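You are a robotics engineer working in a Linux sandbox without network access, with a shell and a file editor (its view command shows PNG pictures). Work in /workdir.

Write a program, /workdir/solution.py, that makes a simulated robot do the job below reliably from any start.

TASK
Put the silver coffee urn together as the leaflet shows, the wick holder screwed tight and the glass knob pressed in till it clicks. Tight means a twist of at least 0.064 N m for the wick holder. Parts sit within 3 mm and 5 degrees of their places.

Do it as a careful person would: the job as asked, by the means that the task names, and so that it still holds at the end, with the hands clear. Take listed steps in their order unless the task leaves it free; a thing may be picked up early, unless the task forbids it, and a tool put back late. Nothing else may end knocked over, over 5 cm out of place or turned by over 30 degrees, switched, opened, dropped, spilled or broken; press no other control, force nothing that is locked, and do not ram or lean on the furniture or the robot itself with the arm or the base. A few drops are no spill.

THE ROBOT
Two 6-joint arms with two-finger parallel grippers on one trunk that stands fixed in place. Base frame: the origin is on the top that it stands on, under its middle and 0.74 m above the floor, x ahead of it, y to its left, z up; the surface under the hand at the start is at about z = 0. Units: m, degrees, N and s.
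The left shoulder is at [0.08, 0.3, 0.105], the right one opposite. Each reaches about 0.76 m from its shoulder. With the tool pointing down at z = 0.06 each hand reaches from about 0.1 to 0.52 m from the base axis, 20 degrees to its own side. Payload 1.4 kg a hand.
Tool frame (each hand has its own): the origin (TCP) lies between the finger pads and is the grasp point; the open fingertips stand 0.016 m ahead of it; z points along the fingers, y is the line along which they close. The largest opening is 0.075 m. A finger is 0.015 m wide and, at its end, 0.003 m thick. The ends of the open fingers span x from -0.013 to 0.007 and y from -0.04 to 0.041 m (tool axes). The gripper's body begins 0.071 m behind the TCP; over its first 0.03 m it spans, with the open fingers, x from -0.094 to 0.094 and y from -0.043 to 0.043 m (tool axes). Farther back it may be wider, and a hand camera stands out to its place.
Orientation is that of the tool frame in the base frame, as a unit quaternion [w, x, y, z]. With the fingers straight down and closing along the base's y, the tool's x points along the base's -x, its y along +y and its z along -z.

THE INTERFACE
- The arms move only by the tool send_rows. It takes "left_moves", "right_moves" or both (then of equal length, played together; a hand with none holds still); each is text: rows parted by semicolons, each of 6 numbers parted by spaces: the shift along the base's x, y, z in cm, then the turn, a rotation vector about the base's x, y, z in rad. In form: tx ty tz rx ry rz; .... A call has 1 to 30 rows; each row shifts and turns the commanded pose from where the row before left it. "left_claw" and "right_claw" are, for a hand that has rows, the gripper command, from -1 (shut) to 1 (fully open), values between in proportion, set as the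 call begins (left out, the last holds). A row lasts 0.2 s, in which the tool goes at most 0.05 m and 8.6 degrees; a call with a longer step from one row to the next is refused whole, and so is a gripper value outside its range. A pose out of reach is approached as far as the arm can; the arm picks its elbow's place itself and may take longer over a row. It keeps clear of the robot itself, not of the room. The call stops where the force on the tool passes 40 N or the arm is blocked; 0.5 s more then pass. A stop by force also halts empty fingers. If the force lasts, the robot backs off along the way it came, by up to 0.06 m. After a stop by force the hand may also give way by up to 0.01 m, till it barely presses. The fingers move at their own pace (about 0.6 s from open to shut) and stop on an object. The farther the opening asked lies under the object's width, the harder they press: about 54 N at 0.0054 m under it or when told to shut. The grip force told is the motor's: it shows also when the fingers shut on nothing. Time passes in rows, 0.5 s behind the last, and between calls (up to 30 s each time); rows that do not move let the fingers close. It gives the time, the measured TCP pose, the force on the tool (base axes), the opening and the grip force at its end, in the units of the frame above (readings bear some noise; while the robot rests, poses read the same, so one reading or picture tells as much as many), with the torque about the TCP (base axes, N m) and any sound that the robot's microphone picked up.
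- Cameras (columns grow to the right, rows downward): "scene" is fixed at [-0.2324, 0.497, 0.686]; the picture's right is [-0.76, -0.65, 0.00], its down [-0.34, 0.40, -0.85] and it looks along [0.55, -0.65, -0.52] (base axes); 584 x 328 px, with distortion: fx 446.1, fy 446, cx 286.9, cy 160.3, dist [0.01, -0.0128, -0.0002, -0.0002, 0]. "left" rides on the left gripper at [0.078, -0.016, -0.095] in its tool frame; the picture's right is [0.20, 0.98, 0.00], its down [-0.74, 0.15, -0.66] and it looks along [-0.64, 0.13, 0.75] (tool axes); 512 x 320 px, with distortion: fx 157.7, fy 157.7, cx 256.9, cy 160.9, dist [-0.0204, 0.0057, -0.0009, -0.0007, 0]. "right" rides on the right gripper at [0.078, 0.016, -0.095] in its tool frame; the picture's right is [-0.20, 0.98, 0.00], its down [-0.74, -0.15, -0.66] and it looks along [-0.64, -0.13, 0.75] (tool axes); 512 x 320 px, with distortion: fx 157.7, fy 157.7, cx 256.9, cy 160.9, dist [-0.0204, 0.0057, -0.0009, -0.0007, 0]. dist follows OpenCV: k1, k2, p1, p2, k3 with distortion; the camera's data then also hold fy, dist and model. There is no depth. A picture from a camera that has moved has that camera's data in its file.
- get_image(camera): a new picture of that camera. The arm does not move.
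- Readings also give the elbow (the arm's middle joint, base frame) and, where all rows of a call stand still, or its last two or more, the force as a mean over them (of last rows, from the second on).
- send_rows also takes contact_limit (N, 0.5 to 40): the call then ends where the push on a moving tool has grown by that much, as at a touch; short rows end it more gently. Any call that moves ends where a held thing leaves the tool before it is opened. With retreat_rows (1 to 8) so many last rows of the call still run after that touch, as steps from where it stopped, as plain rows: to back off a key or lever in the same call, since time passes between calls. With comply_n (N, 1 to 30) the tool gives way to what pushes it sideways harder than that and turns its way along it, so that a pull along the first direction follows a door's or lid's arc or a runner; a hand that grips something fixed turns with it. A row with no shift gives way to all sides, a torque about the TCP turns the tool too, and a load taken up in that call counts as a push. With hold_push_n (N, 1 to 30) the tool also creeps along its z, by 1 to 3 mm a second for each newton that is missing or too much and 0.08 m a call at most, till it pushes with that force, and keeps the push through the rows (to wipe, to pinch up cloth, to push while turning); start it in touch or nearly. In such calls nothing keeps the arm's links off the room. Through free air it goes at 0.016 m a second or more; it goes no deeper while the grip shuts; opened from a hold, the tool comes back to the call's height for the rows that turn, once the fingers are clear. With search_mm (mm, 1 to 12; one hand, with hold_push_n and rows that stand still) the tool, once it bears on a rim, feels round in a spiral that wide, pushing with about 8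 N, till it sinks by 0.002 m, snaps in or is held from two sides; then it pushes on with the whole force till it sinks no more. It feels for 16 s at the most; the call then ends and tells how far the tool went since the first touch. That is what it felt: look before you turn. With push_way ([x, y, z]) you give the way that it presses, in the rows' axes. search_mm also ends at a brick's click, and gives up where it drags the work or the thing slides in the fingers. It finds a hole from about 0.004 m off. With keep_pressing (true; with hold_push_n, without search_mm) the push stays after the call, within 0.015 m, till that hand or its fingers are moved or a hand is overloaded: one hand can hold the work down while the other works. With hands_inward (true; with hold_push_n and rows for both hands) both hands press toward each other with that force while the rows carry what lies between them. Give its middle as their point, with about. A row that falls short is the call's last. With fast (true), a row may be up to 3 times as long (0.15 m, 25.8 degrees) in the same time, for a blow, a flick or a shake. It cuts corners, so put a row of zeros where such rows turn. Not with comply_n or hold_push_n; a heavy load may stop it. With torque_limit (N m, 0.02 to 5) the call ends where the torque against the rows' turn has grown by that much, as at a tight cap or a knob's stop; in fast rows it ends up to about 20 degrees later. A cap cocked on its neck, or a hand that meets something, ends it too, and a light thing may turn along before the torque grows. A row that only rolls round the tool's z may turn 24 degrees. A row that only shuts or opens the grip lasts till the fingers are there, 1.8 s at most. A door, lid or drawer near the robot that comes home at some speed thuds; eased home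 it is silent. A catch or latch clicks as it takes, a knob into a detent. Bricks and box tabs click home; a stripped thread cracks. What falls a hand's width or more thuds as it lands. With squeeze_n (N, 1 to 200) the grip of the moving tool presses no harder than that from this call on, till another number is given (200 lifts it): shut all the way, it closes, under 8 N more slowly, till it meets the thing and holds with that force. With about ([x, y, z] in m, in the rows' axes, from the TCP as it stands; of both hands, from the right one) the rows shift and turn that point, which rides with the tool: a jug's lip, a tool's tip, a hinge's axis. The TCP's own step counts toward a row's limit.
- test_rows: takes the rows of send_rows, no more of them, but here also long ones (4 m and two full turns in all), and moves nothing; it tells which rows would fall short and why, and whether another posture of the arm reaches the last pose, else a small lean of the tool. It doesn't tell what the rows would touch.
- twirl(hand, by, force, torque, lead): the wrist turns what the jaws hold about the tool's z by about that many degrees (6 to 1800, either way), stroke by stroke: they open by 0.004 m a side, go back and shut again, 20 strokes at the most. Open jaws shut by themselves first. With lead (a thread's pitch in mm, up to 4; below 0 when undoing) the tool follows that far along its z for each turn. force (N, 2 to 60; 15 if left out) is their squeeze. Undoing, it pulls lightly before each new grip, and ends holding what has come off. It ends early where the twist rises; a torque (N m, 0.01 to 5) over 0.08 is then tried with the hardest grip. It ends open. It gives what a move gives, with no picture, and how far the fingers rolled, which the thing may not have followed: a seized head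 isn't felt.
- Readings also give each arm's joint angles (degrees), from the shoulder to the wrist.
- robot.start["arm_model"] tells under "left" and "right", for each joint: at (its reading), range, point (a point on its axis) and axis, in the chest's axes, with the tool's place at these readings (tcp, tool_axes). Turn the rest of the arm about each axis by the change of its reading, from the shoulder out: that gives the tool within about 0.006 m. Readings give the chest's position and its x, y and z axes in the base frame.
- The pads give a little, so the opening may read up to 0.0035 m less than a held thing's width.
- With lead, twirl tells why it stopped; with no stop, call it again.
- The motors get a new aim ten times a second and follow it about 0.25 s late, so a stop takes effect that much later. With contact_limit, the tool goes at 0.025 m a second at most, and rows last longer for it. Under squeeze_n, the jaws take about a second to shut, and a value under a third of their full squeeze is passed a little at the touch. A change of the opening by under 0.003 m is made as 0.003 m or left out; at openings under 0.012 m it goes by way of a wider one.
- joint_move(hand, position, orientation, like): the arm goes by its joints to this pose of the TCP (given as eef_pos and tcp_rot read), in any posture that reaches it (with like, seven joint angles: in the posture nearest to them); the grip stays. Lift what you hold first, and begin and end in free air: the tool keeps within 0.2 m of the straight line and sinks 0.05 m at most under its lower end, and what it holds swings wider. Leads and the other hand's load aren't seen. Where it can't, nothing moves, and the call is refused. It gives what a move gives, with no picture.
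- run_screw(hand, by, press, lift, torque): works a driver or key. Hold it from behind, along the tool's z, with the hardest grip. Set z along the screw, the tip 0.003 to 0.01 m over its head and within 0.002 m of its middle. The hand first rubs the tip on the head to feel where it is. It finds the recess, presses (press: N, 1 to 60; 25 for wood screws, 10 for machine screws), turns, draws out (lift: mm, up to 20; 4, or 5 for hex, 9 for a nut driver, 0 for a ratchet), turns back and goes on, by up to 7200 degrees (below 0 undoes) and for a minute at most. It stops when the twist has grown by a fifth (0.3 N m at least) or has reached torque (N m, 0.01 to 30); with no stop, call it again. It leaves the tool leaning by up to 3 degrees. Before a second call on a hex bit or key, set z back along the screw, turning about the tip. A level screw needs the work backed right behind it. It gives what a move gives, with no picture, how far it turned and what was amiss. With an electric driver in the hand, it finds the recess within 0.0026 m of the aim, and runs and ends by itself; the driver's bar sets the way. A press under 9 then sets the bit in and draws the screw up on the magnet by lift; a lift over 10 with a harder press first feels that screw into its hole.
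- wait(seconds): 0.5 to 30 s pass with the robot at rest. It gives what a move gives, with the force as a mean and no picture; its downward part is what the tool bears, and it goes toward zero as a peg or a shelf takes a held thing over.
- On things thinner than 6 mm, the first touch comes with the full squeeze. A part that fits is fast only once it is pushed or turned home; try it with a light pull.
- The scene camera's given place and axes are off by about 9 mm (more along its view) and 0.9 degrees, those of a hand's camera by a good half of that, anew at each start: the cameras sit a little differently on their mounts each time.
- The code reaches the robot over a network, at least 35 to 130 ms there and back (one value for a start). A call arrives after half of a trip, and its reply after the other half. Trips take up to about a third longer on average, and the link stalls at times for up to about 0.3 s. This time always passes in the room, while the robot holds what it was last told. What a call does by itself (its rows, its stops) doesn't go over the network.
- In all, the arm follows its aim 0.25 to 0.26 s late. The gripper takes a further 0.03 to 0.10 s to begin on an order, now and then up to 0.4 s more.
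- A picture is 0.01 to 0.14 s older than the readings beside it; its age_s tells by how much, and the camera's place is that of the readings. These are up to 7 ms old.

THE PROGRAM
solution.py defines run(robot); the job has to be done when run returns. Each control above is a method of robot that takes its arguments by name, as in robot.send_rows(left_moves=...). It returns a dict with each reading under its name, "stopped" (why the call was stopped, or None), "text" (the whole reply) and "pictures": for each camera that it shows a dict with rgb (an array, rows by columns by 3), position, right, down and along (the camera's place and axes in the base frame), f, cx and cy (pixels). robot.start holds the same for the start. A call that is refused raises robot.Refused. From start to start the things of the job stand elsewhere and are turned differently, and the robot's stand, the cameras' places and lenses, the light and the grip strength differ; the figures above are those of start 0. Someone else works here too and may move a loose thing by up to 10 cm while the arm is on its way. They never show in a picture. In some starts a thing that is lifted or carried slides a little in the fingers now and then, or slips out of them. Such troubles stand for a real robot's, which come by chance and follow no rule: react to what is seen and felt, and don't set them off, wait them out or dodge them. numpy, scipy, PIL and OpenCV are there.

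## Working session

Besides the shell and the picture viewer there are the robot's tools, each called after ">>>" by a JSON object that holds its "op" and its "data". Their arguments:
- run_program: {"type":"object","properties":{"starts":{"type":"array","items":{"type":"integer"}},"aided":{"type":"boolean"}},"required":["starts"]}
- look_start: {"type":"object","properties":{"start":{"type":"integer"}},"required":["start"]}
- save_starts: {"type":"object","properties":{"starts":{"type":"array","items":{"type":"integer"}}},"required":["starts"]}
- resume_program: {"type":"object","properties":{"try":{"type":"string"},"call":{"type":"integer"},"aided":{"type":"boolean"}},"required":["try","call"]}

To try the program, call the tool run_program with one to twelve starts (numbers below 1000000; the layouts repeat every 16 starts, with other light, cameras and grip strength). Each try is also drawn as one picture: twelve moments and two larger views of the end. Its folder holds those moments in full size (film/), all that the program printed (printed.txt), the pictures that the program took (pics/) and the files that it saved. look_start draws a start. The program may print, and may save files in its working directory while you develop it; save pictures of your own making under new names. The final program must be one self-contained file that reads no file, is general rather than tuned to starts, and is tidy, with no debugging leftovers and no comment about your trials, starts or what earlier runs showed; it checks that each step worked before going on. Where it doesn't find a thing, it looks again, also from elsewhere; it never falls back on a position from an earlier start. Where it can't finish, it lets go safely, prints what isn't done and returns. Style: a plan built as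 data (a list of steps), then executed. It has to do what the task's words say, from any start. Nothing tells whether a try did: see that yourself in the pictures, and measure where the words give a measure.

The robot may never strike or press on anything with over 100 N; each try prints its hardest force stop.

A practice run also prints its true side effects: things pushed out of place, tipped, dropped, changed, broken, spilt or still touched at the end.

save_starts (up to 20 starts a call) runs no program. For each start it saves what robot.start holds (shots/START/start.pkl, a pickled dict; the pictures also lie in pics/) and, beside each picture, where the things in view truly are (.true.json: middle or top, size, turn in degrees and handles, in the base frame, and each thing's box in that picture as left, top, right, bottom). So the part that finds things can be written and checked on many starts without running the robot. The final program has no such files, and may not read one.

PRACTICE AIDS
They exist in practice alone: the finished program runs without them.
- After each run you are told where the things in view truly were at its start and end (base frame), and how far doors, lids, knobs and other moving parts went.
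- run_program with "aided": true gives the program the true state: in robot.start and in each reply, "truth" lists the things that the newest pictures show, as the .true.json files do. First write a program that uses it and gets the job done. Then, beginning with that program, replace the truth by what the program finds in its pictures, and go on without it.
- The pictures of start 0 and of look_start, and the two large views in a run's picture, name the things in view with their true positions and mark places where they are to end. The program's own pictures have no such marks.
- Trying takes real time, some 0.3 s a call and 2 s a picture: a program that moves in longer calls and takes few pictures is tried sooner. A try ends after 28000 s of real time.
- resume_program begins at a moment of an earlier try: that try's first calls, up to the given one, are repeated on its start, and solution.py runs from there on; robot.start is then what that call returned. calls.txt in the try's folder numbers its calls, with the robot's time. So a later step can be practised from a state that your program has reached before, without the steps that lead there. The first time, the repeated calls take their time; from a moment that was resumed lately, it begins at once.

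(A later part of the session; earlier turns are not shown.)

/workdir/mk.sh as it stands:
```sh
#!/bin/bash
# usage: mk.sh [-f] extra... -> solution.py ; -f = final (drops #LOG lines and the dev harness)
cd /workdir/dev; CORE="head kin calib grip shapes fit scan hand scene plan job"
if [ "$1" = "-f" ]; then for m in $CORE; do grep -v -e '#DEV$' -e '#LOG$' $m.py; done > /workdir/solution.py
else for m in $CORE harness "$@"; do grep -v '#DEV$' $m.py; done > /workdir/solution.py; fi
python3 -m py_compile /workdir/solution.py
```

```bash
cd /workdir && cat dev/hand.py dev/scene.py dev/plan.py dev/harness.py dev/x1.py
```

```text
from scan import *  #DEV

# --------------------------------------------------------------------- arms
WIDEST = 0.075
STIFFNESS = np.array([1.4, 1.4, 1.4, 0.175, 0.175, 0.175])
ROW_GRAIN = np.repeat([0.0001, np.radians(0.01)], 3)
# A fading tremor (degrees) that frees the joints from their friction while it hardly moves the tool.
TREMOR = np.outer(np.r_[np.linspace(0.8, 0.2, 10), 0] * (-1.0)**np.arange(11), (0.6, 1, -1, 1, -1, 1))


class Trouble(Exception):
    """A step did not go as planned."""


class Link:
    """The robot's calls, its last reading and the sounds that it has heard."""

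    def __init__(self, robot):
        self.robot, self.reading, self.sounds = robot, robot.start, ""
        self.hands = {name: Hand(self, name) for name in SIDE}

    def send(self, **order):
        self.reading = self.listen(self.robot.send_rows(**order))
        for hand in self.hands.values():
            hand.update()
        return self.reading

    def picture(self, camera):
        return self.listen(self.robot.get_image(camera=camera))["pictures"][camera]

    def listen(self, reply):
        self.sounds += f" {reply.get('heard', '')}"
        return reply


class Hand:
    """One arm: where it truly is, what it holds, and the moves that it can make."""

    def __init__(self, link, name):
        self.link, self.name, self.model = link, name, ArmModel(name, link.reading)
        self.motors = motor_angles(link.reading, name)
        self.aim, self.command = self.motors.copy(), forward(name, self.motors)
        self.flank, self.trim = np.zeros(6), np.zeros(6)
        self.held, self.hold = None, None

    def update(self):
        motors = motor_angles(self.link.reading, self.name)
        moved = motors - self.motors
        self.motors, self.flank = motors, np.clip(self.flank + np.where(np.abs(moved) > 0.08, moved / 0.14, 0), -1, 1)

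    @property
    def load(self):
        return (MASS[self.held], apply(self.hold, SHAPES[self.held].middle)) if self.held else NO_LOAD

    @property
    def joints(self):
        return self.motors + self.model.bend(gravity_torques(self.name, self.motors, self.load), self.flank)

    @property
    def tool(self):
        return self.pose_at(self.joints)

    @property
    def width(self):
        return self.link.reading[self.name + "_grip_width"]

    @property
    def lag(self):
        """How far the tool is from its command."""
        return pose_gap(forward(self.name, self.motors), forward(self.name, self.aim))

    @property
    def twist(self):
        return self.link.reading[self.name + "_ft_torque"][2]

    def holds(self, name):
        span = GRIPS[name].span / 1000
        return max(span - 0.0045, span / 2) < self.width < span + 0.004

    def pose_at(self, joints):
        return self.model.foot @ forward(self.name, joints)

    def room(self, joints):
        """Degrees left to the nearest joint stop."""
        motors = joints - self.model.params[OFFSET]
        return np.min([motors - JOINT_RANGE[:, 0], JOINT_RANGE[:, 1] - motors])

    def solve(self, tool, room=1.0):
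        joints = solve_joints(self.name, inverse(self.model.foot) @ tool)
        return joints if joints is not None and self.room(joints) >= room else None

    def reach(self, tool):
        joints = self.solve(tool, 0)
        if joints is None:
            raise Trouble(f"a pose is out of the {self.name} arm's reach")
        return joints

    def bearing(self, point):
        x, y, _ = np.asarray(point) - arm_base(self.name)
        return np.degrees(np.arctan2(y, x))

    def polar(self, inward, radius, height, turn, pitch, roll=0.0):
        """A tool pose about the arm's base, mirrored for the two sides."""
        sign = -SIDE[self.name]
        place = arm_base(self.name) * (1, 1, 0) + rot("z", sign * inward) @ (radius, 0, height)
        return frame(tool_axes(sign * (inward + turn), pitch) @ rot("z", sign * roll), place)

    def arc(self, start, end, step=0.025):
        """Joint angles from start to end, in steps of one row."""
        poses = [forward(self.name, q) for q in np.linspace(start, end, 5)]
        gaps = np.array([pose_gap(a, b) for a, b in zip(poses, poses[1:])])
        rows = 4 * max(np.linalg.norm(gaps[:, :3], axis=1).max() / step, np.linalg.norm(gaps[:, 3:], axis=1).max() / (4 * step))
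        return list(np.linspace(start, end, int(rows) + 2)[1:])

    def line(self, start, end, step=0.008):
        """Joint angles that take the tool straight from pose to pose, or None."""
        gap = pose_gap(end, start)
        shares = np.linspace(0, 1, int(max(np.linalg.norm(gap[:3]) / step, np.linalg.norm(gap[3:]) / 0.08)) + 2)[1:]
        path = [self.solve(frame(from_rotvec(s * gap[3:]) @ start[:3, :3], start[:3, 3] + s * gap[:3]), 0) for s in shares]
        return None if any(q is None for q in path) else path

    def aim_for(self, joints):
        """The command under which the arm comes to rest at these true joint angles."""
        torques = gravity_torques(self.name, joints, self.load)
        droop = (torques - gravity_torques(self.name, joints, NO_LOAD)) / STIFFNESS
        return joints - self.model.bend(torques, 0) - droop + self.trim

    def send(self, aims, width=None, **options):
        """Commands motor angles row by row."""
        command, rows = self.command, []
        for aim in aims:
            step = np.rint(pose_gap(forward(self.name, aim), command) / ROW_GRAIN) * ROW_GRAIN
            command = frame(from_rotvec(step[3:]) @ command[:3, :3], command[:3, 3] + step[:3])
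            rows.append(" ".join(f"{value:.7f}" for value in step * np.repeat([100, 1], 3)))
        options[self.name + "_moves"] = ";".join(rows)
        if width is not None:
            options[self.name + "_claw"] = 2 * min(width, WIDEST) / WIDEST - 1
        stopped = self.link.send(**options)["stopped"]
        self.aim, self.command = np.array(aims[-1]), command
        note_call(self, options)  #LOG
        if stopped:
            self.aim, self.command = self.motors.copy(), forward(self.name, self.motors)
            raise Trouble(f"the {self.name} arm was stopped: {stopped}")

    def follow(self, path, **options):
        if path is None:
            raise Trouble("a pose is out of the arm's reach")
        aims = [self.aim_for(joints) for joints in path]
        aims = self.arc(self.aim, aims[0], 0.033)[:-1] + aims
        for first in range(0, len(aims), 30):
            self.send(aims[first:first + 30], **options)

    def steer(self, goal, **options):
        self.follow(self.line(self.tool, goal), **options)

    def glide(self, goal):
        """A short, slow move that ends with the joints free of friction; returns what is left to the goal."""
        aim = self.aim_for(self.reach(goal))
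        way = self.arc(self.aim, aim, 0.005)[-19:]
        self.send(way[:-1] + list(aim + TREMOR))
        self.flank = np.zeros(6)
        return pose_gap(goal, self.tool)[:3]

    def settle(self, goal, tolerance=0.0005, tries=6):
        """Trims the command until the tool stands at the goal."""
        for attempt in range(tries):
            gap = self.glide(goal)
            if np.linalg.norm(gap * (1, 1, 0.5)) < tolerance or np.linalg.norm(gap) > 0.012:
                break
            self.trim += (0.5 if attempt else 0.9) * (self.reach(goal) - self.joints)
        return gap

    def leaning(self, joints, push):
        """By how much the motors have to be commanded on for the tool to push straight down (N)."""
        return np.degrees(jacobian(self.name, joints, forward(self.name, joints)[:3, 3])[2]) * -push / STIFFNESS

    def ease(self):
        """Takes the command back to where the tool is."""
        self.send(self.arc(self.aim, self.motors, 0.01))

    def grip(self, width, **options):
        self.send([self.aim], width, **options)

    def look(self):
        return prepare(View(self.link.picture(self.name), self.model, self.motors, self.flank, self.load, self.width))
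from hand import *  #DEV

# ---------------------------------------------------------------- the table
LOOSE = np.array([0.01, 0.01, 0.01, 0.2, 0.2, 0.2])
KNOWN = np.array([0.001, 0.001, 0.0007, 0.012, 0.012, 0.012])
WORK_AREA = (0.08, -0.75), (0.5, 0.55)
BY_SIZE = ("pot", "stand", "lid", "basket", "spreader", "burner", "stem", "wick holder", "knob")
TOPPLED = {"knob": (53, 90)}
CONVINCING = 0.3


def middle_of(name, pose):
    return apply(pose, SHAPES[name].middle)


def tipped(name, pose, tilt, bearing):
    """The pose tipped about the part's middle."""
    middle = middle_of(name, pose)
    return frame(rot("z", bearing) @ rot("y", tilt) @ rot("z", -bearing), middle) @ frame(None, -middle) @ pose


def hand_body(hand, width):
    """Points on the hand, in the tool's frame, and the radius of the ball round each."""
    levels = np.array([16, 11, 6, 0, -7, -15, -24, -36, -50, -70]) / 1000
    points = [PALM, np.array([[x, y, -0.071] for x in (-0.094, -0.06, -0.025, 0.012) for y in (-0.045, -0.015, 0.015, 0.045)])]
    for side in (-1, 1):
        corners = finger_corners(width, side)[::-1].reshape(len(FINGER_SECTIONS), 12)
        rings = np.column_stack([np.interp(levels, corners[:, 2], column) for column in corners.T]).reshape(-1, 4, 3)
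        points += [rings.reshape(-1, 3), (rings[:, :2] + rings[:, 2:]).reshape(-1, 3) / 2]
    points, camera = np.vstack(points), hand.model.mount[:3, 3]
    balls = [(*camera, 0.02), (0.05, camera[1], -0.108, 0.01), (0.025, camera[1], -0.118, 0.012), (-0.044, 0, -0.125, 0.045), (-0.044, 0, -0.17, 0.045)]
    return np.vstack([points, np.array(balls)[:, :3]]), np.r_[np.zeros(len(points)), np.array(balls)[:, 3]]


def distance_to_bar(points, start, end):
    way = end - start
    share = np.clip((points - start) @ way / (way @ way), 0, 1)
    return np.linalg.norm(points - start - share[:, None] * way, axis=1)


class Scene:
    """Where the parts are believed to be."""

    def __init__(self):
        self.poses, self.table = {}, 0.0

    def screens(self, name):
        return [(SHAPES[other], pose) for other, pose in self.poses.items() if other != name]

    def taken(self, name, pose):
        """Whether another part already fills that place."""
        skin = apply(pose, SHAPES[name].skin)
        for shape, other in self.screens(name):
            apart = np.linalg.norm((middle_of(name, pose) - apply(other, shape.middle))[:2])
            if apart < 0.7 * (shape.radius + SHAPES[name].radius) or shape.distance(apply(inverse(other), skin)).min() < -0.004:
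                return True
        return False

    def fit(self, name, guesses, views, spread=LOOSE):
        """The best fit from several guesses at a part's pose."""
        shape, screens = SHAPES[name], self.screens(name)
        fits = [Fit(shape, guess, views, spread, screens) for guess in guesses]
        best = max(fits, key=lambda fit: fit.score - 0.02 * (fit is not fits[0]))
        return Fit(shape, best.pose, views, spread, screens)

    def variants(self, name, pose):
        """A part standing there, leaning on an edge, or fallen over."""
        guesses = [pose] + [tipped(name, pose, 14, bearing) for bearing in range(0, 360, 60)]
        return guesses + [tipped(name, pose, tilt, bearing) for tilt in TOPPLED.get(name, ()) for bearing in range(0, 360, 45)]

    def search(self, name, views, tiles, levels):
        """The best fit of a part anywhere on the tiles, or None."""
        found = [item for level in levels for item in scan(name, frame(None, level * UP), tiles)]
        fits = []
        for _, pose in sorted(found, key=lambda item: -item[0]):
            nearest = best_views(views, middle_of(name, pose), 5, 0.5)
            if nearest and not self.taken(name, pose):
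                fit = self.fit(name, [pose], nearest)
                fit.views, fit.start = nearest, pose
                fits.append(fit)
            if len(fits) == 5:
                break
        if not fits:
            return None
        best = max(fits, key=lambda fit: fit.score * min(1.0, 2 * tint_score(name, fit.pose, fit.views)[0]))
        fit = self.fit(name, [best.pose] + self.variants(name, best.start)[1:], best.views)
        note("search", name, [round(f.score, 2) for f in fits], round(fit.score, 2), fit.pose[:3, 3] * 1000, round(slant(fit.pose), 1))  #LOG
        if name in FOLD:
            fit.pose = fit_turn(SHAPES[name], fit.pose, best_views(views, middle_of(name, fit.pose), 10, 0.5), range(0, FOLD[name], 3))
        return fit if fit.score > CONVINCING else None

    def gaps(self, hand, path, width, carried=None, ignore=()):
        """The least distance, along a path, from the hand and what it carries to each obstacle."""
        body, radius = hand_body(hand, width)
        if carried:
            name, hold = carried
            body, radius = np.vstack([body, apply(hold, SHAPES[name].skin)]), np.r_[radius, SHAPES[name].skin_radius]
        clouds = [apply(hand.pose_at(joints), body) for joints in path]
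        base = arm_base(hand.name)
        own = min(np.min(distance_to_bar(cloud, base, links(hand.name, joints)[1][:3, 3]) - radius) for cloud, joints in zip(clouds, path))
        points, radius = np.vstack(clouds), np.tile(radius, len(path))
        back = max([0.425] + [middle_of(n, p)[0] + SHAPES[n].radius + 0.005 for n, p in self.poses.items()])
        gaps = [own - 0.04, np.min(distance_to_bar(points, base, base * (1, 1, 0)) - radius) - 0.055,
                np.min(np.hypot(points[:, 0], points[:, 1]) - radius) - 0.055,
                np.min(points[:, 2] - radius) - self.table - BOARD,
                np.min(back + 0.3 * points[:, 2] - points[:, 0] - radius)]
        for name, pose in self.poses.items():
            near = np.sum((points - middle_of(name, pose))**2, 1) < (radius + SHAPES[name].radius + SHAPES[name].height / 2 + 0.06)**2
            if name in ignore or not near.any():
                gaps.append(0.06)
            else:
                gaps.append(np.min(SHAPES[name].distance(apply(inverse(pose), points[near])) - radius[near]))
        return np.minimum(gaps, 0.06)
from scene import *  #DEV

# ----------------------------------------------------------------- planning
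Grip = namedtuple("Grip", "span height depth offset pitch squeeze")
# In mm: the width gripped, the height of the grip on the part, how far past the TCP it lies on the pads and how far
# from the part's axis; then the best pitch of the fingers (degrees) and the squeeze (N).
GRIPS = {
    "burner": Grip(44.8, 12.5, 11.5, 0, 5, 30),
    "wick holder": Grip(26, 6.5, 12, 0, 0, 30),
    "stand": Grip(5.5, 56, 5, 33.2, 10, 200),
    "pot": Grip(3.2, 81, 3, 41.3, 20, 200),
    "stem": Grip(5.2, 81, 8, 0, 35, 200),
    "basket": Grip(13, 25, 8, 0, 30, 200),
    "spreader": Grip(13, 10.5, 12, 0, 20, 200),
    "lid": Grip(26.6, 29.5, 12, 0, 25, 200),
    "knob": Grip(26.6, 15, 11, 0, 25, 30),
}
HOVER, LEEWAY = 0.045, 0.015


def opening(name, slack=0.014):
    return GRIPS[name].span / 1000 + slack


def carried(hand):
    return (hand.held, hand.hold) if hand.held else None


def route(scene, hand, goal, width):
    """Legs of joint angles that lead to the goal clear of everything."""
    start, load = hand.joints, carried(hand)
    needed = np.minimum(np.minimum(scene.gaps(hand, [start], width, load), scene.gaps(hand, [goal], width, load)) - 0.002, LEEWAY)

    def free(a, b):
        return np.all(scene.gaps(hand, hand.arc(a, b, 0.015), width, load) >= needed)

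    def length(*stops):
        return np.linalg.norm(np.diff(stops, axis=0) * (3, 3, 3, 1.5, 1, 0.7), axis=1).sum()

    if free(start, goal):
        return [goal]
    random, vias = np.random.default_rng(0), []
    for _ in range(400):
        near = hand.pose_at(start + random.uniform(-0.2, 1.2) * (goal - start))
        heading = hand.bearing(near[:3, 3]) + random.normal(0, 10)
        place = arm_base(hand.name) * (1, 1, 0) + rot("z", heading) @ (random.uniform(0.17, 0.38), 0, random.uniform(0.12, 0.35))
        joints = hand.solve(frame(tool_axes(heading + random.normal(0, 25), random.uniform(0, 55)), place), 3)
        if joints is not None and np.all(scene.gaps(hand, [joints], width, load) >= needed):
            vias.append(joints)
    for via in sorted(vias, key=lambda via: length(start, via, goal))[:80]:
        if free(start, via) and free(via, goal):
            return [via, goal]
    outward = [via for via in sorted(vias, key=lambda via: length(start, via))[:60] if free(start, via)]
    inward = [via for via in sorted(vias, key=lambda via: length(via, goal))[:60] if free(via, goal)]
    for first, second in sorted(product(outward, inward), key=lambda pair: length(start, *pair, goal))[:200]:
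        if free(first, second):
            return [first, second, goal]
    raise Trouble(f"the {hand.name} arm has no clear way")


def strain(scene, hand, tool, rise, width, load=None, ignore=()):
    """How awkward it is for the hand to come straight down to a pose; infinite if it can't."""
    path = [hand.solve(lifted(tool, height), 1.5) for height in (rise, 0)]
    if any(joints is None for joints in path):
        return np.inf
    path = hand.line(lifted(tool, rise), tool, 0.012)
    gaps = scene.gaps(hand, path, width, load, ignore) if path else np.zeros(1)
    if gaps.min() < 0.0005:
        return np.inf
    crowding = np.sum(np.maximum(1 - gaps / 0.015, 0)**2)
    return 3 * crowding + max(1 - min(map(hand.room, path)) / 10, 0)**2 + (path[-1][4] / 45)**2 + (path[-1][5] / 100)**2


def grasp_pose(name, spin, pitch, side):
    """The tool's pose in the part's frame."""
    grip = GRIPS[name]
    on_part = frame(rot("z", spin)) @ frame(tool_axes(0, pitch), (0, side * grip.offset / 1000, grip.height / 1000))
    return on_part @ frame(None, (0.001, 0, -grip.depth / 1000))


def best_placing(scene, hand, name, hold, targets, rise):
    """The least strain of setting a part down at one of the targets, and that target."""
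    others = Scene()
    others.poses, others.table = {n: p for n, p in scene.poses.items() if n != name}, scene.table
    costs = [strain(others, hand, target @ inverse(hold), rise, opening(name, 0.009)) for target in targets]
    return min(costs), targets[int(np.argmin(costs))]


def best_grasp(scene, hand, name, targets, rise):
    """The grasp that suits both taking a part and setting it down at one of the targets, or None."""
    grip, pose, options = GRIPS[name], scene.poses[name], []
    if slant(pose) < 35:
        pitches, spins = grip.pitch + np.arange(-15, 21, 5), np.arange(0, 360, 10)
    else:
        lowest = np.degrees(np.arctan2(-pose[2, 1], -pose[2, 0]))
        pitches, spins = np.arange(-60, 101, 10), lowest + np.array([0, 180])
    for side, pitch in product((1, -1) if grip.offset else (1,), pitches):
        grasps = [grasp_pose(name, spin, pitch, side) for spin in spins]
        costs = [strain(scene, hand, pose @ grasp, HOVER, opening(name)) + np.log1p(((pitch - grip.pitch) / 15)**2) for grasp in grasps]
        options += [(costs[k], grasps[k]) for k in np.argsort(costs)[:8 if len(targets) < 8 else 1] if costs[k] < np.inf]
    best = np.inf, None
    for cost, grasp in sorted(options, key=lambda option: option[0]):
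        if cost < best[0]:
            total = cost + best_placing(scene, hand, name, inverse(grasp), targets, rise)[0]
            best = (total, grasp) if total < best[0] else best
    return best[1]


def stations(scene, hand, name, turns, width):
    """Joint angles from which the hand's camera has a good look at a part, one set for each turn about it."""
    shape, pose, options = SHAPES[name], scene.poses[name], []
    top = middle_of(name, pose) + 0.3 * shape.height * UP
    marks = apply(pose, shape.skin[::len(shape.skin) // 25])
    for turn, pitch in product(range(-75, 76, 15), range(0, 60, 10)):
        axes = tool_axes(hand.bearing(top) + turn, pitch)
        for distance in 0.04 + 0.5 * shape.radius + np.array([0, 0.025, 0.05]):
            joints = hand.solve(frame(axes, top - distance * axes[:, 2]), 3)
            if joints is not None and scene.gaps(hand, [joints], width).min() > LEEWAY:
                eye = (hand.pose_at(joints) @ hand.model.mount)[:3, 3]
                hidden = np.any([other.blocks(apply(inverse(place), marks), apply(inverse(place), eye)) for other, place in scene.screens(name)
                                 if np.linalg.norm(place[:2, 3] - top[:2]) < 0.15] + [np.zeros(len(marks), bool)], 0)
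                options.append((turn, 4 * hidden.mean() + ((pitch - 15) / 30)**2 + 15 * distance, joints))
                break
    if not options:
        raise Trouble(f"the {hand.name} hand can't get a look at the {name}")
    return [min(options, key=lambda option: option[1] + ((option[0] - turn) / 20)**2)[2] for turn in turns]
from job import *  #DEV
import pickle, os, sys, time, traceback
np.set_printoptions(precision=1, suppress=True, linewidth=200, legacy='1.25')
LOG = open('log.txt', 'w'); os.makedirs('ov', exist_ok=True)
TRUE = {'plinth':'urn plinth','burner':'spirit burner','wick holder':'wick holder','stand':'urn stand','pot':'urn pot','stem':'pump stem','basket':'coffee basket','spreader':'spreader plate','lid':'urn lid','knob':'glass knob'}
class Spy:
    def __init__(s, robot, calls=0):
        s.robot, s.start, s.Refused, s.calls = robot, robot.start, robot.Refused, calls; s.truth = {}; s.time = 0; s.see(robot.start)
    def see(s, r):
        s.time = r.get('time_s', s.time)
        for t in r.get('truth', None) or []: s.truth[t['name']] = dict(t, call=s.calls)
        return r
    def __getattr__(s, k):
        f = getattr(s.robot, k)
        def call(**kw):
            r = f(**kw); s.calls += 1; return s.see(r)
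        return call
SPY = None; FITS = []
def note(*a): print(f'[{SPY.calls} {SPY.time:.0f}s]', ' '.join(' '.join(map(str, a)).split(' ')).replace('   ', ' ').replace('  ', ' '), file=LOG, flush=True)
PLAIN = {'stopped','text','time_s','pictures','truth','chest position','chest axes'}
def note_call(hand, options):
    r = hand.link.reading; n = hand.name
    extra = {k: v for k, v in r.items() if k not in PLAIN and not k.startswith(('left_', 'right_')) and 'allow a turn' not in k}
    extra = {k: v for k, v in extra.items() if not k.startswith('stopped in')}
    if extra or r['stopped'] or 'leant' in r['text']: note('  !!', r['stopped'], extra, 'LEANT' * ('leant' in r['text']))
    print(SPY.calls, n, 'rows', options[n + '_moves'].count(';') + 1, {k: v for k, v in options.items() if 'moves' not in k}, 'tcp', hand.tool[:3, 3] * 1000, 'lag', hand.lag[:3] * 1000, 'F', r[n + '_force'], 'T', r[n + '_ft_torque'], 'w', r[n + '_grip_width'], r[n + '_grasp_force'], file=CALLS, flush=True)
    with open('calls.pkl', 'ab') as f: pickle.dump(dict(call=SPY.calls, hand=n, aim=hand.aim, motors=hand.motors, wrench=np.r_[r[n + '_force'], r[n + '_ft_torque']], stopped=r['stopped'], held=hand.held), f)
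CALLS = open('moves.txt', 'w')
def note_gap(hand, goal):
    r = hand.link.reading; n = hand.name
    note('   gap', pose_gap(hand.tool, goal)[:3] * 1000, 'lag', hand.lag[:3] * 1000, 'F', r[n + '_force'], 'T', r[n + '_ft_torque'], 'w', r[n + '_grip_width'])
def peek(*names):
    if SPY.truth: SPY.get_image(camera='scene'); note('      ', *[truth_of(n) for n in names])
def weigh(hand):
    hand.glide(hand.tool); q = hand.joints
    unit_ = (gravity_torques(hand.name, q, (1, hand.load[1])) - gravity_torques(hand.name, q, NO_LOAD)) / STIFFNESS
    lag = hand.motors - hand.aim
    return round(float(unit_ @ lag / (unit_ @ unit_)), 3), np.round(lag, 2).tolist(), np.round(unit_, 1).tolist()
def truth_of(name):
    t = SPY.truth.get(TRUE[name])
    return '' if not t else f"true@{t['call']} {np.array(t['centre']) * 1000} yaw {t['yaw']} tilt {t['tilt']}"
def overlay(v, shape, pose, eye, text, size=256):
    c = apply(inverse(eye) @ pose, shape.middle); p = v.pixels(c); h = max(30, 1.3 * np.hypot(shape.radius, shape.height / 2) * v.focal[0] / max(c[2], .03)); s = size / (2 * h)
    A = np.array([[-s, 0, size / 2 + s * p[0]], [0, -s, size / 2 + s * p[1]]])
    im = cv2.warpAffine((255 * (v.rgb / 255.)**.8).astype(np.uint8), A, (size, size), flags=cv2.INTER_CUBIC)
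    P, T, w = outline(shape, pose, v, eye)
    if len(P):
        m = match_edges(v, inverse(eye) @ pose, P, T, 0.8)[2]
        for q, mm in zip(v.pixels(apply(inverse(eye) @ pose, P)) @ A[:, :2].T + A[:, 2], m): cv2.circle(im, tuple(np.int32(q * 8)), 6, (int(255 * (1 - mm)), int(255 * min(1, mm * 1.5)), 0), -1, cv2.LINE_AA, 3)
    cv2.putText(im, text, (3, 12), 0, 0.42, (255, 255, 0), 1, cv2.LINE_AA)
    return im
def slim(v): return {k: x for k, x in vars(v).items() if k not in ('tensor', 'clues', 'usable', 'hidden', 'arm')} | dict(hand=v.arm.name)
def note_fit(job, tag, name, fit, views, before):
    held = tag == 'held'; g = pose_gap(fit.pose, before)
    note(tag, name, 'score %.2f' % fit.score, (fit.merits / (fit.sizes + 10) * 100).round(), 'at', fit.pose[:3, 3] * 1000, 'tilt %.1f' % slant(fit.pose), 'moved', g[:3] * 1000, np.degrees(g[3:]), '' if held else truth_of(name))
    k = len(FITS); FITS.append(k)
    for i, v in enumerate(views):
        cv2.imwrite(f'ov/{SPY.calls:04d}_{k:03d}_{i}.jpg', overlay(v, SHAPES[name], fit.pose, v.arm.mount if held else v.pose, f'{SPY.calls} {tag} {name} {fit.score:.2f}')[..., ::-1])
    with open('fits.pkl', 'ab') as f: pickle.dump(dict(call=SPY.calls, tag=tag, name=name, pose=fit.pose, before=before, views=[slim(v) for v in views], poses=dict(job.scene.poses), truth=dict(SPY.truth), table=job.scene.table,
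        held={h.name: (h.held, h.hold) for h in job.hands}), f)
def note_survey(job, views):
    for n, p in job.scene.poses.items(): note(' ', n, middle_of(n, p) * 1000, 'tilt %.1f' % slant(p), truth_of(n))
    pickle.dump(dict(views=[slim(v) for v in views], arms={h.name: vars(h.model) for h in job.hands}, poses=job.scene.poses, table=job.scene.table, truth=dict(SPY.truth)), open('survey.pkl', 'wb'))
def note_seat(job, name, base, gap, tilt):
    if np.linalg.norm(gap) < 0.03: note('SEAT', name, gap * 1000, 'tilt %.1f' % tilt, truth_of(name), '|', truth_of(base))
def checkpoint(job, tag, **extra):
    state = dict(calls=SPY.calls, extra=extra, scene=vars(job.scene), job={k: v for k, v in vars(job).items() if k not in ('link', 'scene', 'hands')},
                 hands={h.name: ({k: v for k, v in vars(h).items() if k not in ('link', 'model')}, vars(h.model)) for h in job.hands}, truth=SPY.truth)
    pickle.dump(state, open(f'ck_{SPY.calls}.pkl', 'wb')); note('CHECKPOINT', tag)
def begin(robot, path=None):
    global SPY
    SPY = Spy(robot)
    if not path: return Job(SPY), {}
    state = pickle.load(open(path, 'rb')); SPY.calls = state['calls']; SPY.truth = state['truth']
    job = Job.__new__(Job); job.link = Link.__new__(Link); job.link.robot, job.link.reading = SPY, robot.start; job.link.hands = {}; job.link.sounds = ''
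    job.scene = Scene(); vars(job.scene).update(state['scene']); vars(job).update(state['job'])
    for n, (h, m) in state['hands'].items():
        hand = job.link.hands[n] = Hand.__new__(Hand); vars(hand).update(h); hand.link = job.link; hand.model = ArmModel.__new__(ArmModel); vars(hand.model).update(m)
    job.hands = list(job.link.hands.values())
    return job, state['extra']
def run(robot):
    job, _ = begin(robot)
    try:
        job.survey(); checkpoint(job, 'survey')
        for action, name in PLAN:
            job.perform(action, name); checkpoint(job, action + ' ' + name)
        for hand in job.hands: job.park(hand)
        note('DONE')
    except Exception: note(traceback.format_exc()[-1200:])
```

```bash
cd /workdir && cat dev/head.py dev/shapes.py dev/fit.py dev/scan.py dev/grip.py
```

```text
from collections import namedtuple
from itertools import product

import cv2
import numpy as np
from scipy import ndimage, sparse
from scipy.spatial.distance import cdist
from scipy.spatial.transform import Rotation
from grip import *  #DEV

# -------------------------------------------------------------- part shapes
# Half sections (radius, height, and how well the corner shows as a line), in mm, anticlockwise.
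SECTIONS = {
    "plinth": [[(0, 0, 0), (60.6, 0, 0), (61.3, 5.1, 1), (59.2, 8, 0), (43.3, 8, 0), (43.3, 11.8, 1), (41.4, 14, 1), (25.1, 14, 1),
                (23.1, 11.8, 1), (23, 8, 0), (0, 8, 0)]],
    "burner": [[(0, 0, 0), (22.4, 0, 0), (22.3, 16.6, 0.5), (20.2, 18.7, 0), (5, 20.7, 0), (4.7, 30, 0.5), (0, 30, 0)]],
    "wick holder": [[(0, 0, 0), (13, 0, 0), (13.1, 10, 1), (4.5, 13, 0), (4.5, 16, 0), (3.8, 16, 0), (3.8, 20.7, 0), (0, 21, 0)]],
    "stand": [[(44.2, 0, 0), (49.4, 0, 0), (49, 5.3, 1), (43.8, 5.5, 1)],
              [(30.3, 49, 0), (35.4, 49.3, 0), (36, 62, 1), (32, 62, 0.5), (30.5, 59.5, 1)]],
    "pot": [[(0, 0, 0), (29.8, 0, 0), (30, 5, 0), (35.7, 5, 0), (41.4, 22, 0), (42, 77, 0), (43.5, 78.3, 0), (42.9, 80, 0),
             (42.9, 86.7, 1), (39.7, 86.6, 1), (39.8, 18, 0), (30, 12, 0), (18.8, 3, 1), (0, 3, 0)]],
    "stem": [[(0, 0, 0), (17.3, 0.7, 0), (18, 3, 1), (2.6, 11, 0), (2.6, 37.5, 0), (8.4, 37.8, 0), (9, 40, 1), (2.6, 40, 0),
              (2.6, 87, 0), (1.1, 90, 0), (0, 90, 0)]],
    "basket": [[(3, 0, 0), (29.7, 0, 0), (30, 32, 1), (28.1, 32, 1), (28, 2, 0), (6.4, 2, 0), (6.5, 32, 1), (3.1, 32, 1)]],
    "spreader": [[(3, 0, 0), (30.8, 0, 0), (31.1, 3, 1), (6.5, 3, 0), (6.5, 13, 1), (3, 13, 1)]],
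    "lid": [[(0, 0, 0), (38.7, 0, 0), (39, 4, 0), (43, 4.2, 0), (43.5, 6.8, 1), (13.2, 22.2, 0), (13.4, 32.8, 1), (9.9, 32.8, 1),
             (9.5, 24, 0), (0, 24, 0)]],
    "knob": [[(0, 0, 0), (8.2, 0, 0), (8.5, 5, 0), (12.2, 6.5, 0), (13.3, 13, 0), (12.8, 20.4, 0), (8.5, 24.8, 0), (0, 26, 0)]],
}
# Legs, handles and tap: thickness (radius), bearings about the axis, and middle line (radius, height).
TUBES = {
    "stand": [(2.8, (45, 135, 225, 315), [(38, 52), (40.5, 46), (44.5, 38), (44, 28), (43, 18), (45, 11), (46.5, 5)])],
    "pot": [(3.3, (90, 270), [(44.5, 71), (51, 76), (55, 79), (63, 76), (66, 68), (65, 57.5), (61, 50), (54, 42), (45, 36)]),
            (3.0, (0,), [(44, 23.5), (62, 23), (70, 20), (73, 14)]),
            (2.2, (0,), [(56.5, 28), (56.5, 42.5)])],
}
FOLD = {"stand": 90, "pot": 360}


def along_line(corners, spacing):
    """Evenly spaced points on a polyline, and its direction there."""
    run = np.r_[0, np.cumsum(np.linalg.norm(np.diff(corners, axis=0), axis=1))]
    marks = np.linspace(0, run[-1], int(run[-1] / spacing) + 2)
    points = np.column_stack([np.interp(marks, run, column) for column in np.transpose(corners)])
    way = np.gradient(points, axis=0)
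    return points, way / np.linalg.norm(way, axis=1, keepdims=True)


class Shape:
    """A solid of revolution about z, with the tubes that stand out from it."""

    def __init__(self, name):
        loops = [np.array(loop, float) * (0.001, 0.001, 1) for loop in SECTIONS[name]]
        self.corner, self.marked = np.vstack(loops)[:, :2], np.vstack(loops)[:, 2]
        self.side = np.vstack([np.roll(loop, -1, 0) - loop for loop in loops])[:, :2]
        self.length = np.linalg.norm(self.side, axis=1)
        self.normal = self.side[:, ::-1] * (1, -1) / self.length[:, None]
        before = np.concatenate([np.roll(block, 1) for block in np.split(np.arange(len(self.side)), np.cumsum([len(l) for l in loops])[:-1])])
        self.normal_before = self.normal[before]
        self.convex = np.sum(self.normal_before * self.side, 1) < 0
        self.real = self.corner[:, 0] + np.abs(self.side[:, 0]) > 0
        self.radius, self.height = self.corner.max(0)
        self.middle = np.array([0, 0, self.height / 2])

        tubes = [np.zeros((0, 7))]
        for thickness, bearings, line in TUBES.get(name, ()):
            for bearing in bearings:
                points, way = along_line(np.insert(np.array(line) / 1000, 1, 0, axis=1) @ rot("z", -bearing), 0.003)
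                tubes.append(np.column_stack([points, way, np.full(len(points), thickness / 1000)]))
        self.tube, self.tube_way, self.tube_radius = np.split(np.vstack(tubes), (3, 6), axis=1)

        solid = np.zeros((800, 400), np.uint8)
        cv2.fillPoly(solid, [np.int32(16 * (loop[:, :2] / 0.0005 + (0, 300))) for loop in loops], 1, shift=4)
        self.field = 0.0005 * (ndimage.distance_transform_edt(1 - solid) - ndimage.distance_transform_edt(solid))
        flat = np.vstack([along_line(loop[:, :2], 0.012)[0] for loop in loops] + [self.corner[self.convex]])
        self.skin = np.vstack([[r * rot("z", angle)[0] + z * UP for angle in np.linspace(0, 360, int(r / 0.002) + 1, endpoint=False)]
                               for r, z in flat] + [self.tube[::2]])
        self.skin_radius = np.r_[np.zeros(len(self.skin) - len(self.tube[::2])), self.tube_radius[::2, 0]]

    def distance(self, points):
        """From points in the shape's frame to its surface; below zero inside."""
        cell = np.array([points[:, 2] / 0.0005 + 300, np.hypot(points[:, 0], points[:, 1]) / 0.0005])
        gap = ndimage.map_coordinates(self.field, cell, order=1, mode="nearest")
        near = np.flatnonzero(gap < 0.06)
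        if len(self.tube) and len(near):
            gap[near] = np.minimum(gap[near], np.min(cdist(points[near], self.tube[::2]) - self.tube_radius[::2, 0], 1))
        return gap

    def blocks(self, points, eye):
        """Which of the lines from points to an eye (both in the shape's frame) pass through the solid."""
        ray = (eye - points)[:, None, :]
        corner, side, (nr, nz) = self.corner[self.real], self.side[self.real], self.normal[self.real].T
        p = points[:, None, :]
        level, climb = nr * corner[:, 0] + nz * (corner[:, 1] - p[..., 2]), nz * ray[..., 2]
        a = nr**2 * np.sum(ray[..., :2]**2, -1) - climb**2
        b = nr**2 * np.sum(ray[..., :2] * p[..., :2], -1) + level * climb
        c = nr**2 * np.sum(p[..., :2]**2, -1) - level**2
        root = np.sqrt(np.maximum(b * b - a * c, 0))
        t = (-b + np.stack([root, -root])) / np.where(np.abs(a) < 1e-14, 1e-14, a)
        hit = p + t[..., None] * ray
        dr, dz = np.hypot(hit[..., 0], hit[..., 1]) - corner[:, 0], hit[..., 2] - corner[:, 1]
        along = (dr * side[:, 0] + dz * side[:, 1]) / np.sum(side**2, 1)
        return np.any((t > 0) & (t < 1) & (along >= 0) & (along <= 1) & (np.abs(dr * nr + dz * nz) < 1e-5), (0, 2))

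    def edges(self, eye, spacing):
        """Points, tangents and weights of the outline and of the marked corners that an eye sees."""
        range_, bearing = np.hypot(eye[0], eye[1]), np.arctan2(eye[1], eye[0])
        rings = np.flatnonzero((self.corner[:, 0] > 0.002) & (self.convex | (self.marked > 0)))
        counts = np.maximum(2 * np.pi * self.corner[rings, 0] / spacing, 8).astype(int)
        ring = np.repeat(rings, counts)
        turn = np.concatenate([(np.arange(n) + 0.5) * 2 * np.pi / n for n in counts])
        sight = np.column_stack([range_ * np.cos(turn), np.full(len(turn), eye[2])]) - self.corner[ring]
        front, front_before = np.sum(sight * self.normal[ring], 1) > 0, np.sum(sight * self.normal_before[ring], 1) > 0
        weight = np.where(front != front_before, 1.0 * self.convex[ring], self.marked[ring] * front)
        lift = self.normal[ring] + self.normal_before[ring]

        nr, nz = self.normal.T
        grazing = (nr * self.corner[:, 0] - nz * (eye[2] - self.corner[:, 1])) / np.where(np.abs(nr * range_) < 1e-9, 1e-9, nr * range_)
        walls = np.flatnonzero((np.abs(grazing) < 0.97) & (nr > 0.01) & self.real)
        counts = np.rint(self.length[walls] / spacing).astype(int)
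        wall = np.tile(np.repeat(walls, counts), 2)
        share = np.tile(np.concatenate([np.zeros(0)] + [(np.arange(n) + 0.5) / n for n in counts]), 2)
        wall_turn = np.arccos(grazing[wall]) * np.repeat([1, -1], len(wall) // 2)

        turn = bearing + np.r_[turn, wall_turn]
        out = np.column_stack([np.cos(turn), np.sin(turn)])

        def spun(flat):
            return np.column_stack([out * flat[:, :1], flat[:, 1]])
        points = spun(np.vstack([self.corner[ring], self.corner[wall] + share[:, None] * self.side[wall]]))
        tangents = spun(np.vstack([0 * lift, self.side[wall] / self.length[wall, None]]))
        tangents[:len(ring), :2] = out[:len(ring), ::-1] * (-1, 1)
        weight = np.r_[weight, np.ones(len(wall))]
        keep = np.flatnonzero(weight > 0)
        keep = keep[~self.blocks((points + 0.0003 * spun(np.vstack([lift, self.normal[wall]])))[keep], eye)]
        self.source = np.r_[ring, wall][keep], np.r_[0 * ring, share][keep], out[keep]  #DEV
        return points[keep], tangents[keep], weight[keep]

    def tube_edges(self, eye):
        """Points and tangents of the tubes' outlines."""
        aside = np.cross(self.tube_way, eye - self.tube)
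        aside *= self.tube_radius / np.linalg.norm(aside, axis=1, keepdims=True)
        points, tangents = np.vstack([self.tube + aside, self.tube - aside]), np.vstack([self.tube_way] * 2)
        keep = ~self.blocks(points, eye)
        return points[keep], tangents[keep]


SHAPES = {name: Shape(name) for name in SECTIONS}
MASS = {"burner": 0.06, "wick holder": 0.01, "stand": 0.13, "pot": 0.32, "stem": 0.03, "basket": 0.05, "spreader": 0.02, "lid": 0.085, "knob": 0.02}
from shapes import *  #DEV

# ------------------------------------------------------------- pose fitting
def prepare(view):
    """Adds the gripper's mask and the colour gradients, in units of what counts as a clear edge."""
    view.hidden = gripper_mask(view)
    smooth = cv2.GaussianBlur(view.rgb.astype(np.float32), (0, 0), 0.6)
    dx, dy = cv2.Scharr(smooth, -1, 1, 0) / 32, cv2.Scharr(smooth, -1, 0, 1) / 32
    tensor = np.dstack([(dx * dx).sum(2), (dx * dy).sum(2), (dy * dy).sum(2)])
    grain = np.percentile(tensor[..., 0] + tensor[..., 2], 30)
    view.tensor = tensor / np.float32(9 * grain + 25)
    return view


def edge_strength(view, pixels, normals):
    """How strongly the colour changes across, rather than along, a line through the pixels."""
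    xx, xy, yy = np.moveaxis(cv2.remap(view.tensor, pixels.astype(np.float32), None, cv2.INTER_CUBIC), -1, 0)
    nx, ny = normals[..., 0], normals[..., 1]
    across = xx * nx * nx + 2 * xy * nx * ny + yy * ny * ny
    return np.sqrt(np.maximum(across - 3 * (xx + yy - across), 0))


def outline(shape, pose, view, eye, screens=()):
    """Edge points of a shape that a camera at eye can see; screens are other solids in the base frame."""
    local = apply(inverse(pose), eye[:3, 3])
    points, tangents, weight = shape.edges(local, 2.5 * np.linalg.norm(local - shape.middle) / view.focal[0])
    ahead = apply(inverse(eye) @ pose, points)
    keep = view.sees(view.pixels(ahead), 3) & (ahead[:, 2] > 0.02)
    for other, place in screens:
        to_other = inverse(place) @ view.pose
        sight, centre = unit(ahead.mean(0)) if keep.any() else UP, apply(inverse(to_other), other.middle)
        if keep.any() and np.linalg.norm(np.cross(sight, centre)) < 2 * (other.radius + other.height + shape.radius):
            keep[keep] = ~other.blocks(apply(to_other, ahead[keep]), to_other[:3, 3])
    outline.keep = keep  #DEV
    return points[keep], tangents[keep], weight[keep]


def drawn(view, to_camera, points, tangents):
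    """Pixels of edge points, and the edge's normals in the picture."""
    ahead = apply(to_camera, points)
    pixels = view.pixels(ahead)
    run = view.pixels(ahead + 1e-5 * tangents @ to_camera[:3, :3].T) - pixels
    return pixels, run[:, ::-1] * (1, -1) / (np.linalg.norm(run, axis=1, keepdims=True) + 1e-12)


def match_edges(view, to_camera, points, tangents, reach):
    """For each model point: the edge's normal in the picture, the way (px) to the best edge near it, and its merit."""
    pixels, normals = drawn(view, to_camera, points, tangents)
    steps = np.arange(-np.ceil(5 * reach) - 1, np.ceil(5 * reach) + 2) / 2
    probes = pixels[:, None] + steps[:, None] * normals[:, None]
    strength = edge_strength(view, probes, normals[:, None]) * view.sees(probes, 0)
    left, mid, right = strength[:, :-2], strength[:, 1:-1], strength[:, 2:]
    way = steps[1:-1] + 0.25 * (left - right) / np.minimum(left - 2 * mid + right, -1e-6)
    merit = np.where((mid > left) & (mid >= right), mid**2 / (1 + mid**2) * np.exp(-0.5 * np.minimum((way / reach)**2, 50)), 0)
    rows, best = np.arange(len(points)), merit.argmax(1)
    return normals, np.clip(way[rows, best], steps[0], steps[-1]), merit[rows, best]


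class Fit:
    """A shape's pose, drawn to the edges in some views and held back by a prior."""

    def __init__(self, shape, pose, views, spread, screens=(), held=False, reaches=(2.5, 1.8, 1.2, 0.9, 0.7, 0.7)):
        eyes = [view.arm.mount if held else view.pose for view in views]
        firmness = np.diag(np.asarray(spread, float)**-2.0) if np.ndim(spread) == 1 else spread
        self.pose, drift = pose, np.zeros(6)
        for k, reach in enumerate(reaches):
            if k % 3 == 0:
                outlines = [outline(shape, self.pose, view, eye, screens) for view, eye in zip(views, eyes)]
            centre = apply(self.pose, shape.middle)
            self.info, pull = firmness.copy(), -firmness @ drift
            self.merits, self.sizes = np.zeros(len(views)), np.zeros(len(views))
            for i, (view, eye, (points, tangents, weight)) in enumerate(zip(views, eyes, outlines)):
                if len(points) < 6:
                    continue
                normals, way, merit = match_edges(view, inverse(eye) @ self.pose, points, tangents, reach)
                placed = apply(self.pose, points)
                ahead = apply(inverse(eye), placed)
                slope = np.column_stack([normals, -np.sum(normals * ahead[:, :2], 1) / ahead[:, 2]]) * view.focal[0] / ahead[:, 2:]
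                slope = slope @ eye[:3, :3].T
                slope = np.hstack([slope, np.cross(placed - centre, slope)])
                trust = weight * merit / (reach + 0.3)**2
                self.info += slope.T @ (slope * trust[:, None])
                pull += slope.T @ (trust * way)
                self.merits[i], self.sizes[i] = weight @ merit, weight.sum()
            step = np.linalg.solve(self.info, pull)
            drift += step
            self.pose = frame(from_rotvec(step[3:]), centre + step[:3]) @ frame(None, -centre) @ self.pose
        self.score = self.merits.sum() / (self.sizes.sum() + 10)


def fit_turn(shape, pose, views, angles):
    """The pose turned about its axis, by one of the angles, so that its tubes lie on edges."""
    def score(angle):
        found, seen = 0.0, 10.0
        for view in views:
            to_camera = inverse(view.pose) @ pose @ frame(rot("z", angle))
            points, tangents = shape.tube_edges(inverse(to_camera)[:3, 3])
            if len(points):
                pixels, normals = drawn(view, to_camera, points, tangents)
                strength, shown = edge_strength(view, pixels[None], normals[None])[0], view.sees(pixels)
                found, seen = found + shown @ (strength**2 / (1 + strength**2)), seen + shown.sum()
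        return found / seen
    best = max(angles, key=score)
    return pose @ frame(rot("z", max(best + np.arange(-2, 2.1, 0.5), key=score)))
from fit import *  #DEV

# ------------------------------------------------------------ finding parts
BOARD = 0.008
DIRECTIONS, BRASS, COOL = 8, 8, 9
TINTS = {"burner": (BRASS, 0.012, 0.012), "wick holder": (BRASS, 0.006, 0.009), "knob": (COOL, 0.014, 0.007)}
TILE, GRID = 0.075, 0.0025


def clue_maps(view):
    """Undistorted maps of the lines in each direction, of brass and of cool colour."""
    if not hasattr(view, "clues"):
        grid = np.dstack(np.meshgrid(np.arange(view.size[0]), np.arange(view.size[1])))
        pixels = view.pixels(np.dstack([(grid - view.middle) / view.focal, np.ones(grid.shape[:2])])).astype(np.float32)
        usable = np.float32(view.sees(pixels))
        maps = []
        for angle in np.arange(DIRECTIONS) * np.pi / DIRECTIONS:
            strength = edge_strength(view, pixels, np.float32([np.cos(angle), np.sin(angle)]))
            line = usable * strength**2 / (1 + strength**2)
            maps.append(cv2.GaussianBlur(line, (0, 0), 0.8) - 0.9 * cv2.GaussianBlur(line, (0, 0), 4))
        red, green, blue = np.moveaxis(cv2.remap(cv2.GaussianBlur(view.rgb.astype(np.float32), (0, 0), 1), pixels, None, cv2.INTER_LINEAR), -1, 0)
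        total = red + green + blue + 30
        maps += [np.clip(((green - blue) / total - 0.1) / 0.06, 0, 1), np.clip(((blue - red) / total + 0.1) / 0.07, 0, 1)]
        view.clues, view.usable = np.float16(np.array(maps) * usable), usable
    return view.clues, view.usable


def gather(view, points, layers, shifts):
    """The clues under the points, and whether they are in sight, for each shift of them all."""
    clues, usable = clue_maps(view)
    lens = np.array([[view.focal[0], 0, view.middle[0] + 0.5], [0, view.focal[1], view.middle[1] + 0.5], [0, 0, 1]]) @ view.pose[:3, :3].T
    u, v, w = np.float32(lens @ (points - view.pose[:3, 3]).T)[:, None, :] + np.float32(lens @ shifts.T)[:, :, None]
    w = 1 / np.maximum(w, 0.01)
    index = np.clip(v * w, 0, view.size[1] - 1).astype(np.int32) * view.size[0] + np.clip(u * w, 0, view.size[0] - 1).astype(np.int32)
    return clues.take(index + layers * usable.size).astype(np.float32), usable.take(index)


def tint_score(name, pose, views, shifts=np.zeros((1, 3))):
    """How far the part's colour is found inside it, and not around it."""
    if name not in TINTS:
        return np.ones(len(shifts))
    layer, height, radius = TINTS[name]
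    circle = np.array([rot("z", angle)[0] for angle in range(0, 360, 45)])
    inside = apply(pose, radius * circle + height * UP)
    around = apply(pose, height * UP) + (SHAPES[name].radius + 0.009) * circle
    found, seen = np.sum([gather(view, np.vstack([inside, around]), layer, shifts) for view in views], 0).reshape(2, -1, 2, 8).sum(3)
    return np.maximum((found / (seen + 2)) @ (1, -1), 0)


def best_views(views, point, count, limit=0.42):
    """The views that see a point from nearest by and most from above."""
    def cost(view):
        sight = view.pose[:3, 3] - point
        halo = view.project(point + 0.025 * np.vstack([np.eye(3)[:2], -np.eye(3)[:2], 0 * UP]))
        return np.linalg.norm(sight) * (1.4 - 0.4 * unit(sight)[2]) / max(view.sees(halo).mean(), 0.01)**0.7
    return [view for price, _, view in sorted((cost(v), k, v) for k, v in enumerate(views))[:count] if price < limit]


def scan(name, rest, tiles):
    """Likely poses of a part, best first: the pose rest, shifted over tiles given as (middle, views)."""
    shape, found = SHAPES[name], []
    steps = np.arange(-TILE / 2, TILE / 2, GRID)
    shifts = np.array([[x, y, 0] for x in steps for y in steps])
    for middle, views in tiles:
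        pose = frame(None, (*middle, 0)) @ rest
        tint = tint_score(name, pose, views, shifts)
        if tint.max() < 0.25:
            continue
        total, count = np.zeros(len(shifts)), np.full(len(shifts), 40.0)
        for view in views:
            points, tangents, _ = shape.edges(apply(inverse(pose), view.pose[:3, 3]), shape.radius / 8)
            every = max(1, len(points) // 50)
            points, tangents = apply(pose, points[::every]), tangents[::every] @ pose[:3, :3].T
            run = view.project(points + 1e-4 * tangents) - view.project(points)
            layers = np.rint(np.arctan2(-run[:, 0], run[:, 1]) / np.pi * DIRECTIONS).astype(np.int32) % DIRECTIONS
            clues, seen = gather(view, points, layers, shifts)
            total, count = total + clues.sum(1), count + seen.sum(1)
        score = (total / count + 0.1 * (name in TINTS)) * tint
        found.append((score.max(), frame(None, shifts[score.argmax()]) @ pose))
    return sorted(found, key=lambda item: -item[0])


def tiles_over(views, low, high):
    middles = [(x, y) for x in np.arange(low[0] + TILE / 2, high[0] + TILE / 2, TILE) for y in np.arange(low[1] + TILE / 2, high[1] + TILE / 2, TILE)]
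    tiles = [(middle, best_views(views, np.r_[middle, 0.02], 4)) for middle in middles]
    return [tile for tile in tiles if tile[1]]
from calib import *  #DEV

# ------------------------------------------------------------ gripper shape
FINGER_SECTIONS = np.array([[16, -6, 6, 2.5], [8, -12, 7, 3], [-10, -22, 7, 5.5], [-52, -60, 9, 22], [-72, -85, 10, 24]]) / 1000
PALM = np.array([[x, y, z] for x, y in ((-0.094, -0.045), (-0.094, 0.045), (0.012, -0.045), (0.012, 0.045), (0.029, -0.033), (0.029, 0.033))
                 for z in (-0.071, -0.101)])


def finger_corners(width, side):
    """Corners of the finger's cross-sections, from the tip up, in the tool's frame."""
    return np.array([[[x, side * (width / 2 + y), z] for x in (far, near) for y in (0, thick)]
                     for z, far, near, thick in FINGER_SECTIONS])


def gripper_mask(view):
    mask, to_camera = np.zeros(view.rgb.shape[:2], np.uint8), inverse(view.arm.mount)
    solids = [PALM] + [corners[k:k + 2].reshape(-1, 3) for corners in (finger_corners(view.width, -1), finger_corners(view.width, 1))
                       for k in range(len(FINGER_SECTIONS) - 1)]
    for solid in solids:
        cv2.fillConvexPoly(mask, cv2.convexHull(np.int32(16 * view.pixels(apply(to_camera, solid)))), 1, shift=4)
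    return cv2.dilate(mask, cv2.getStructuringElement(cv2.MORPH_ELLIPSE, (7, 7))) > 0
```

```bash
cd /workdir && ./mk.sh x1
```

```text
(no output)
```

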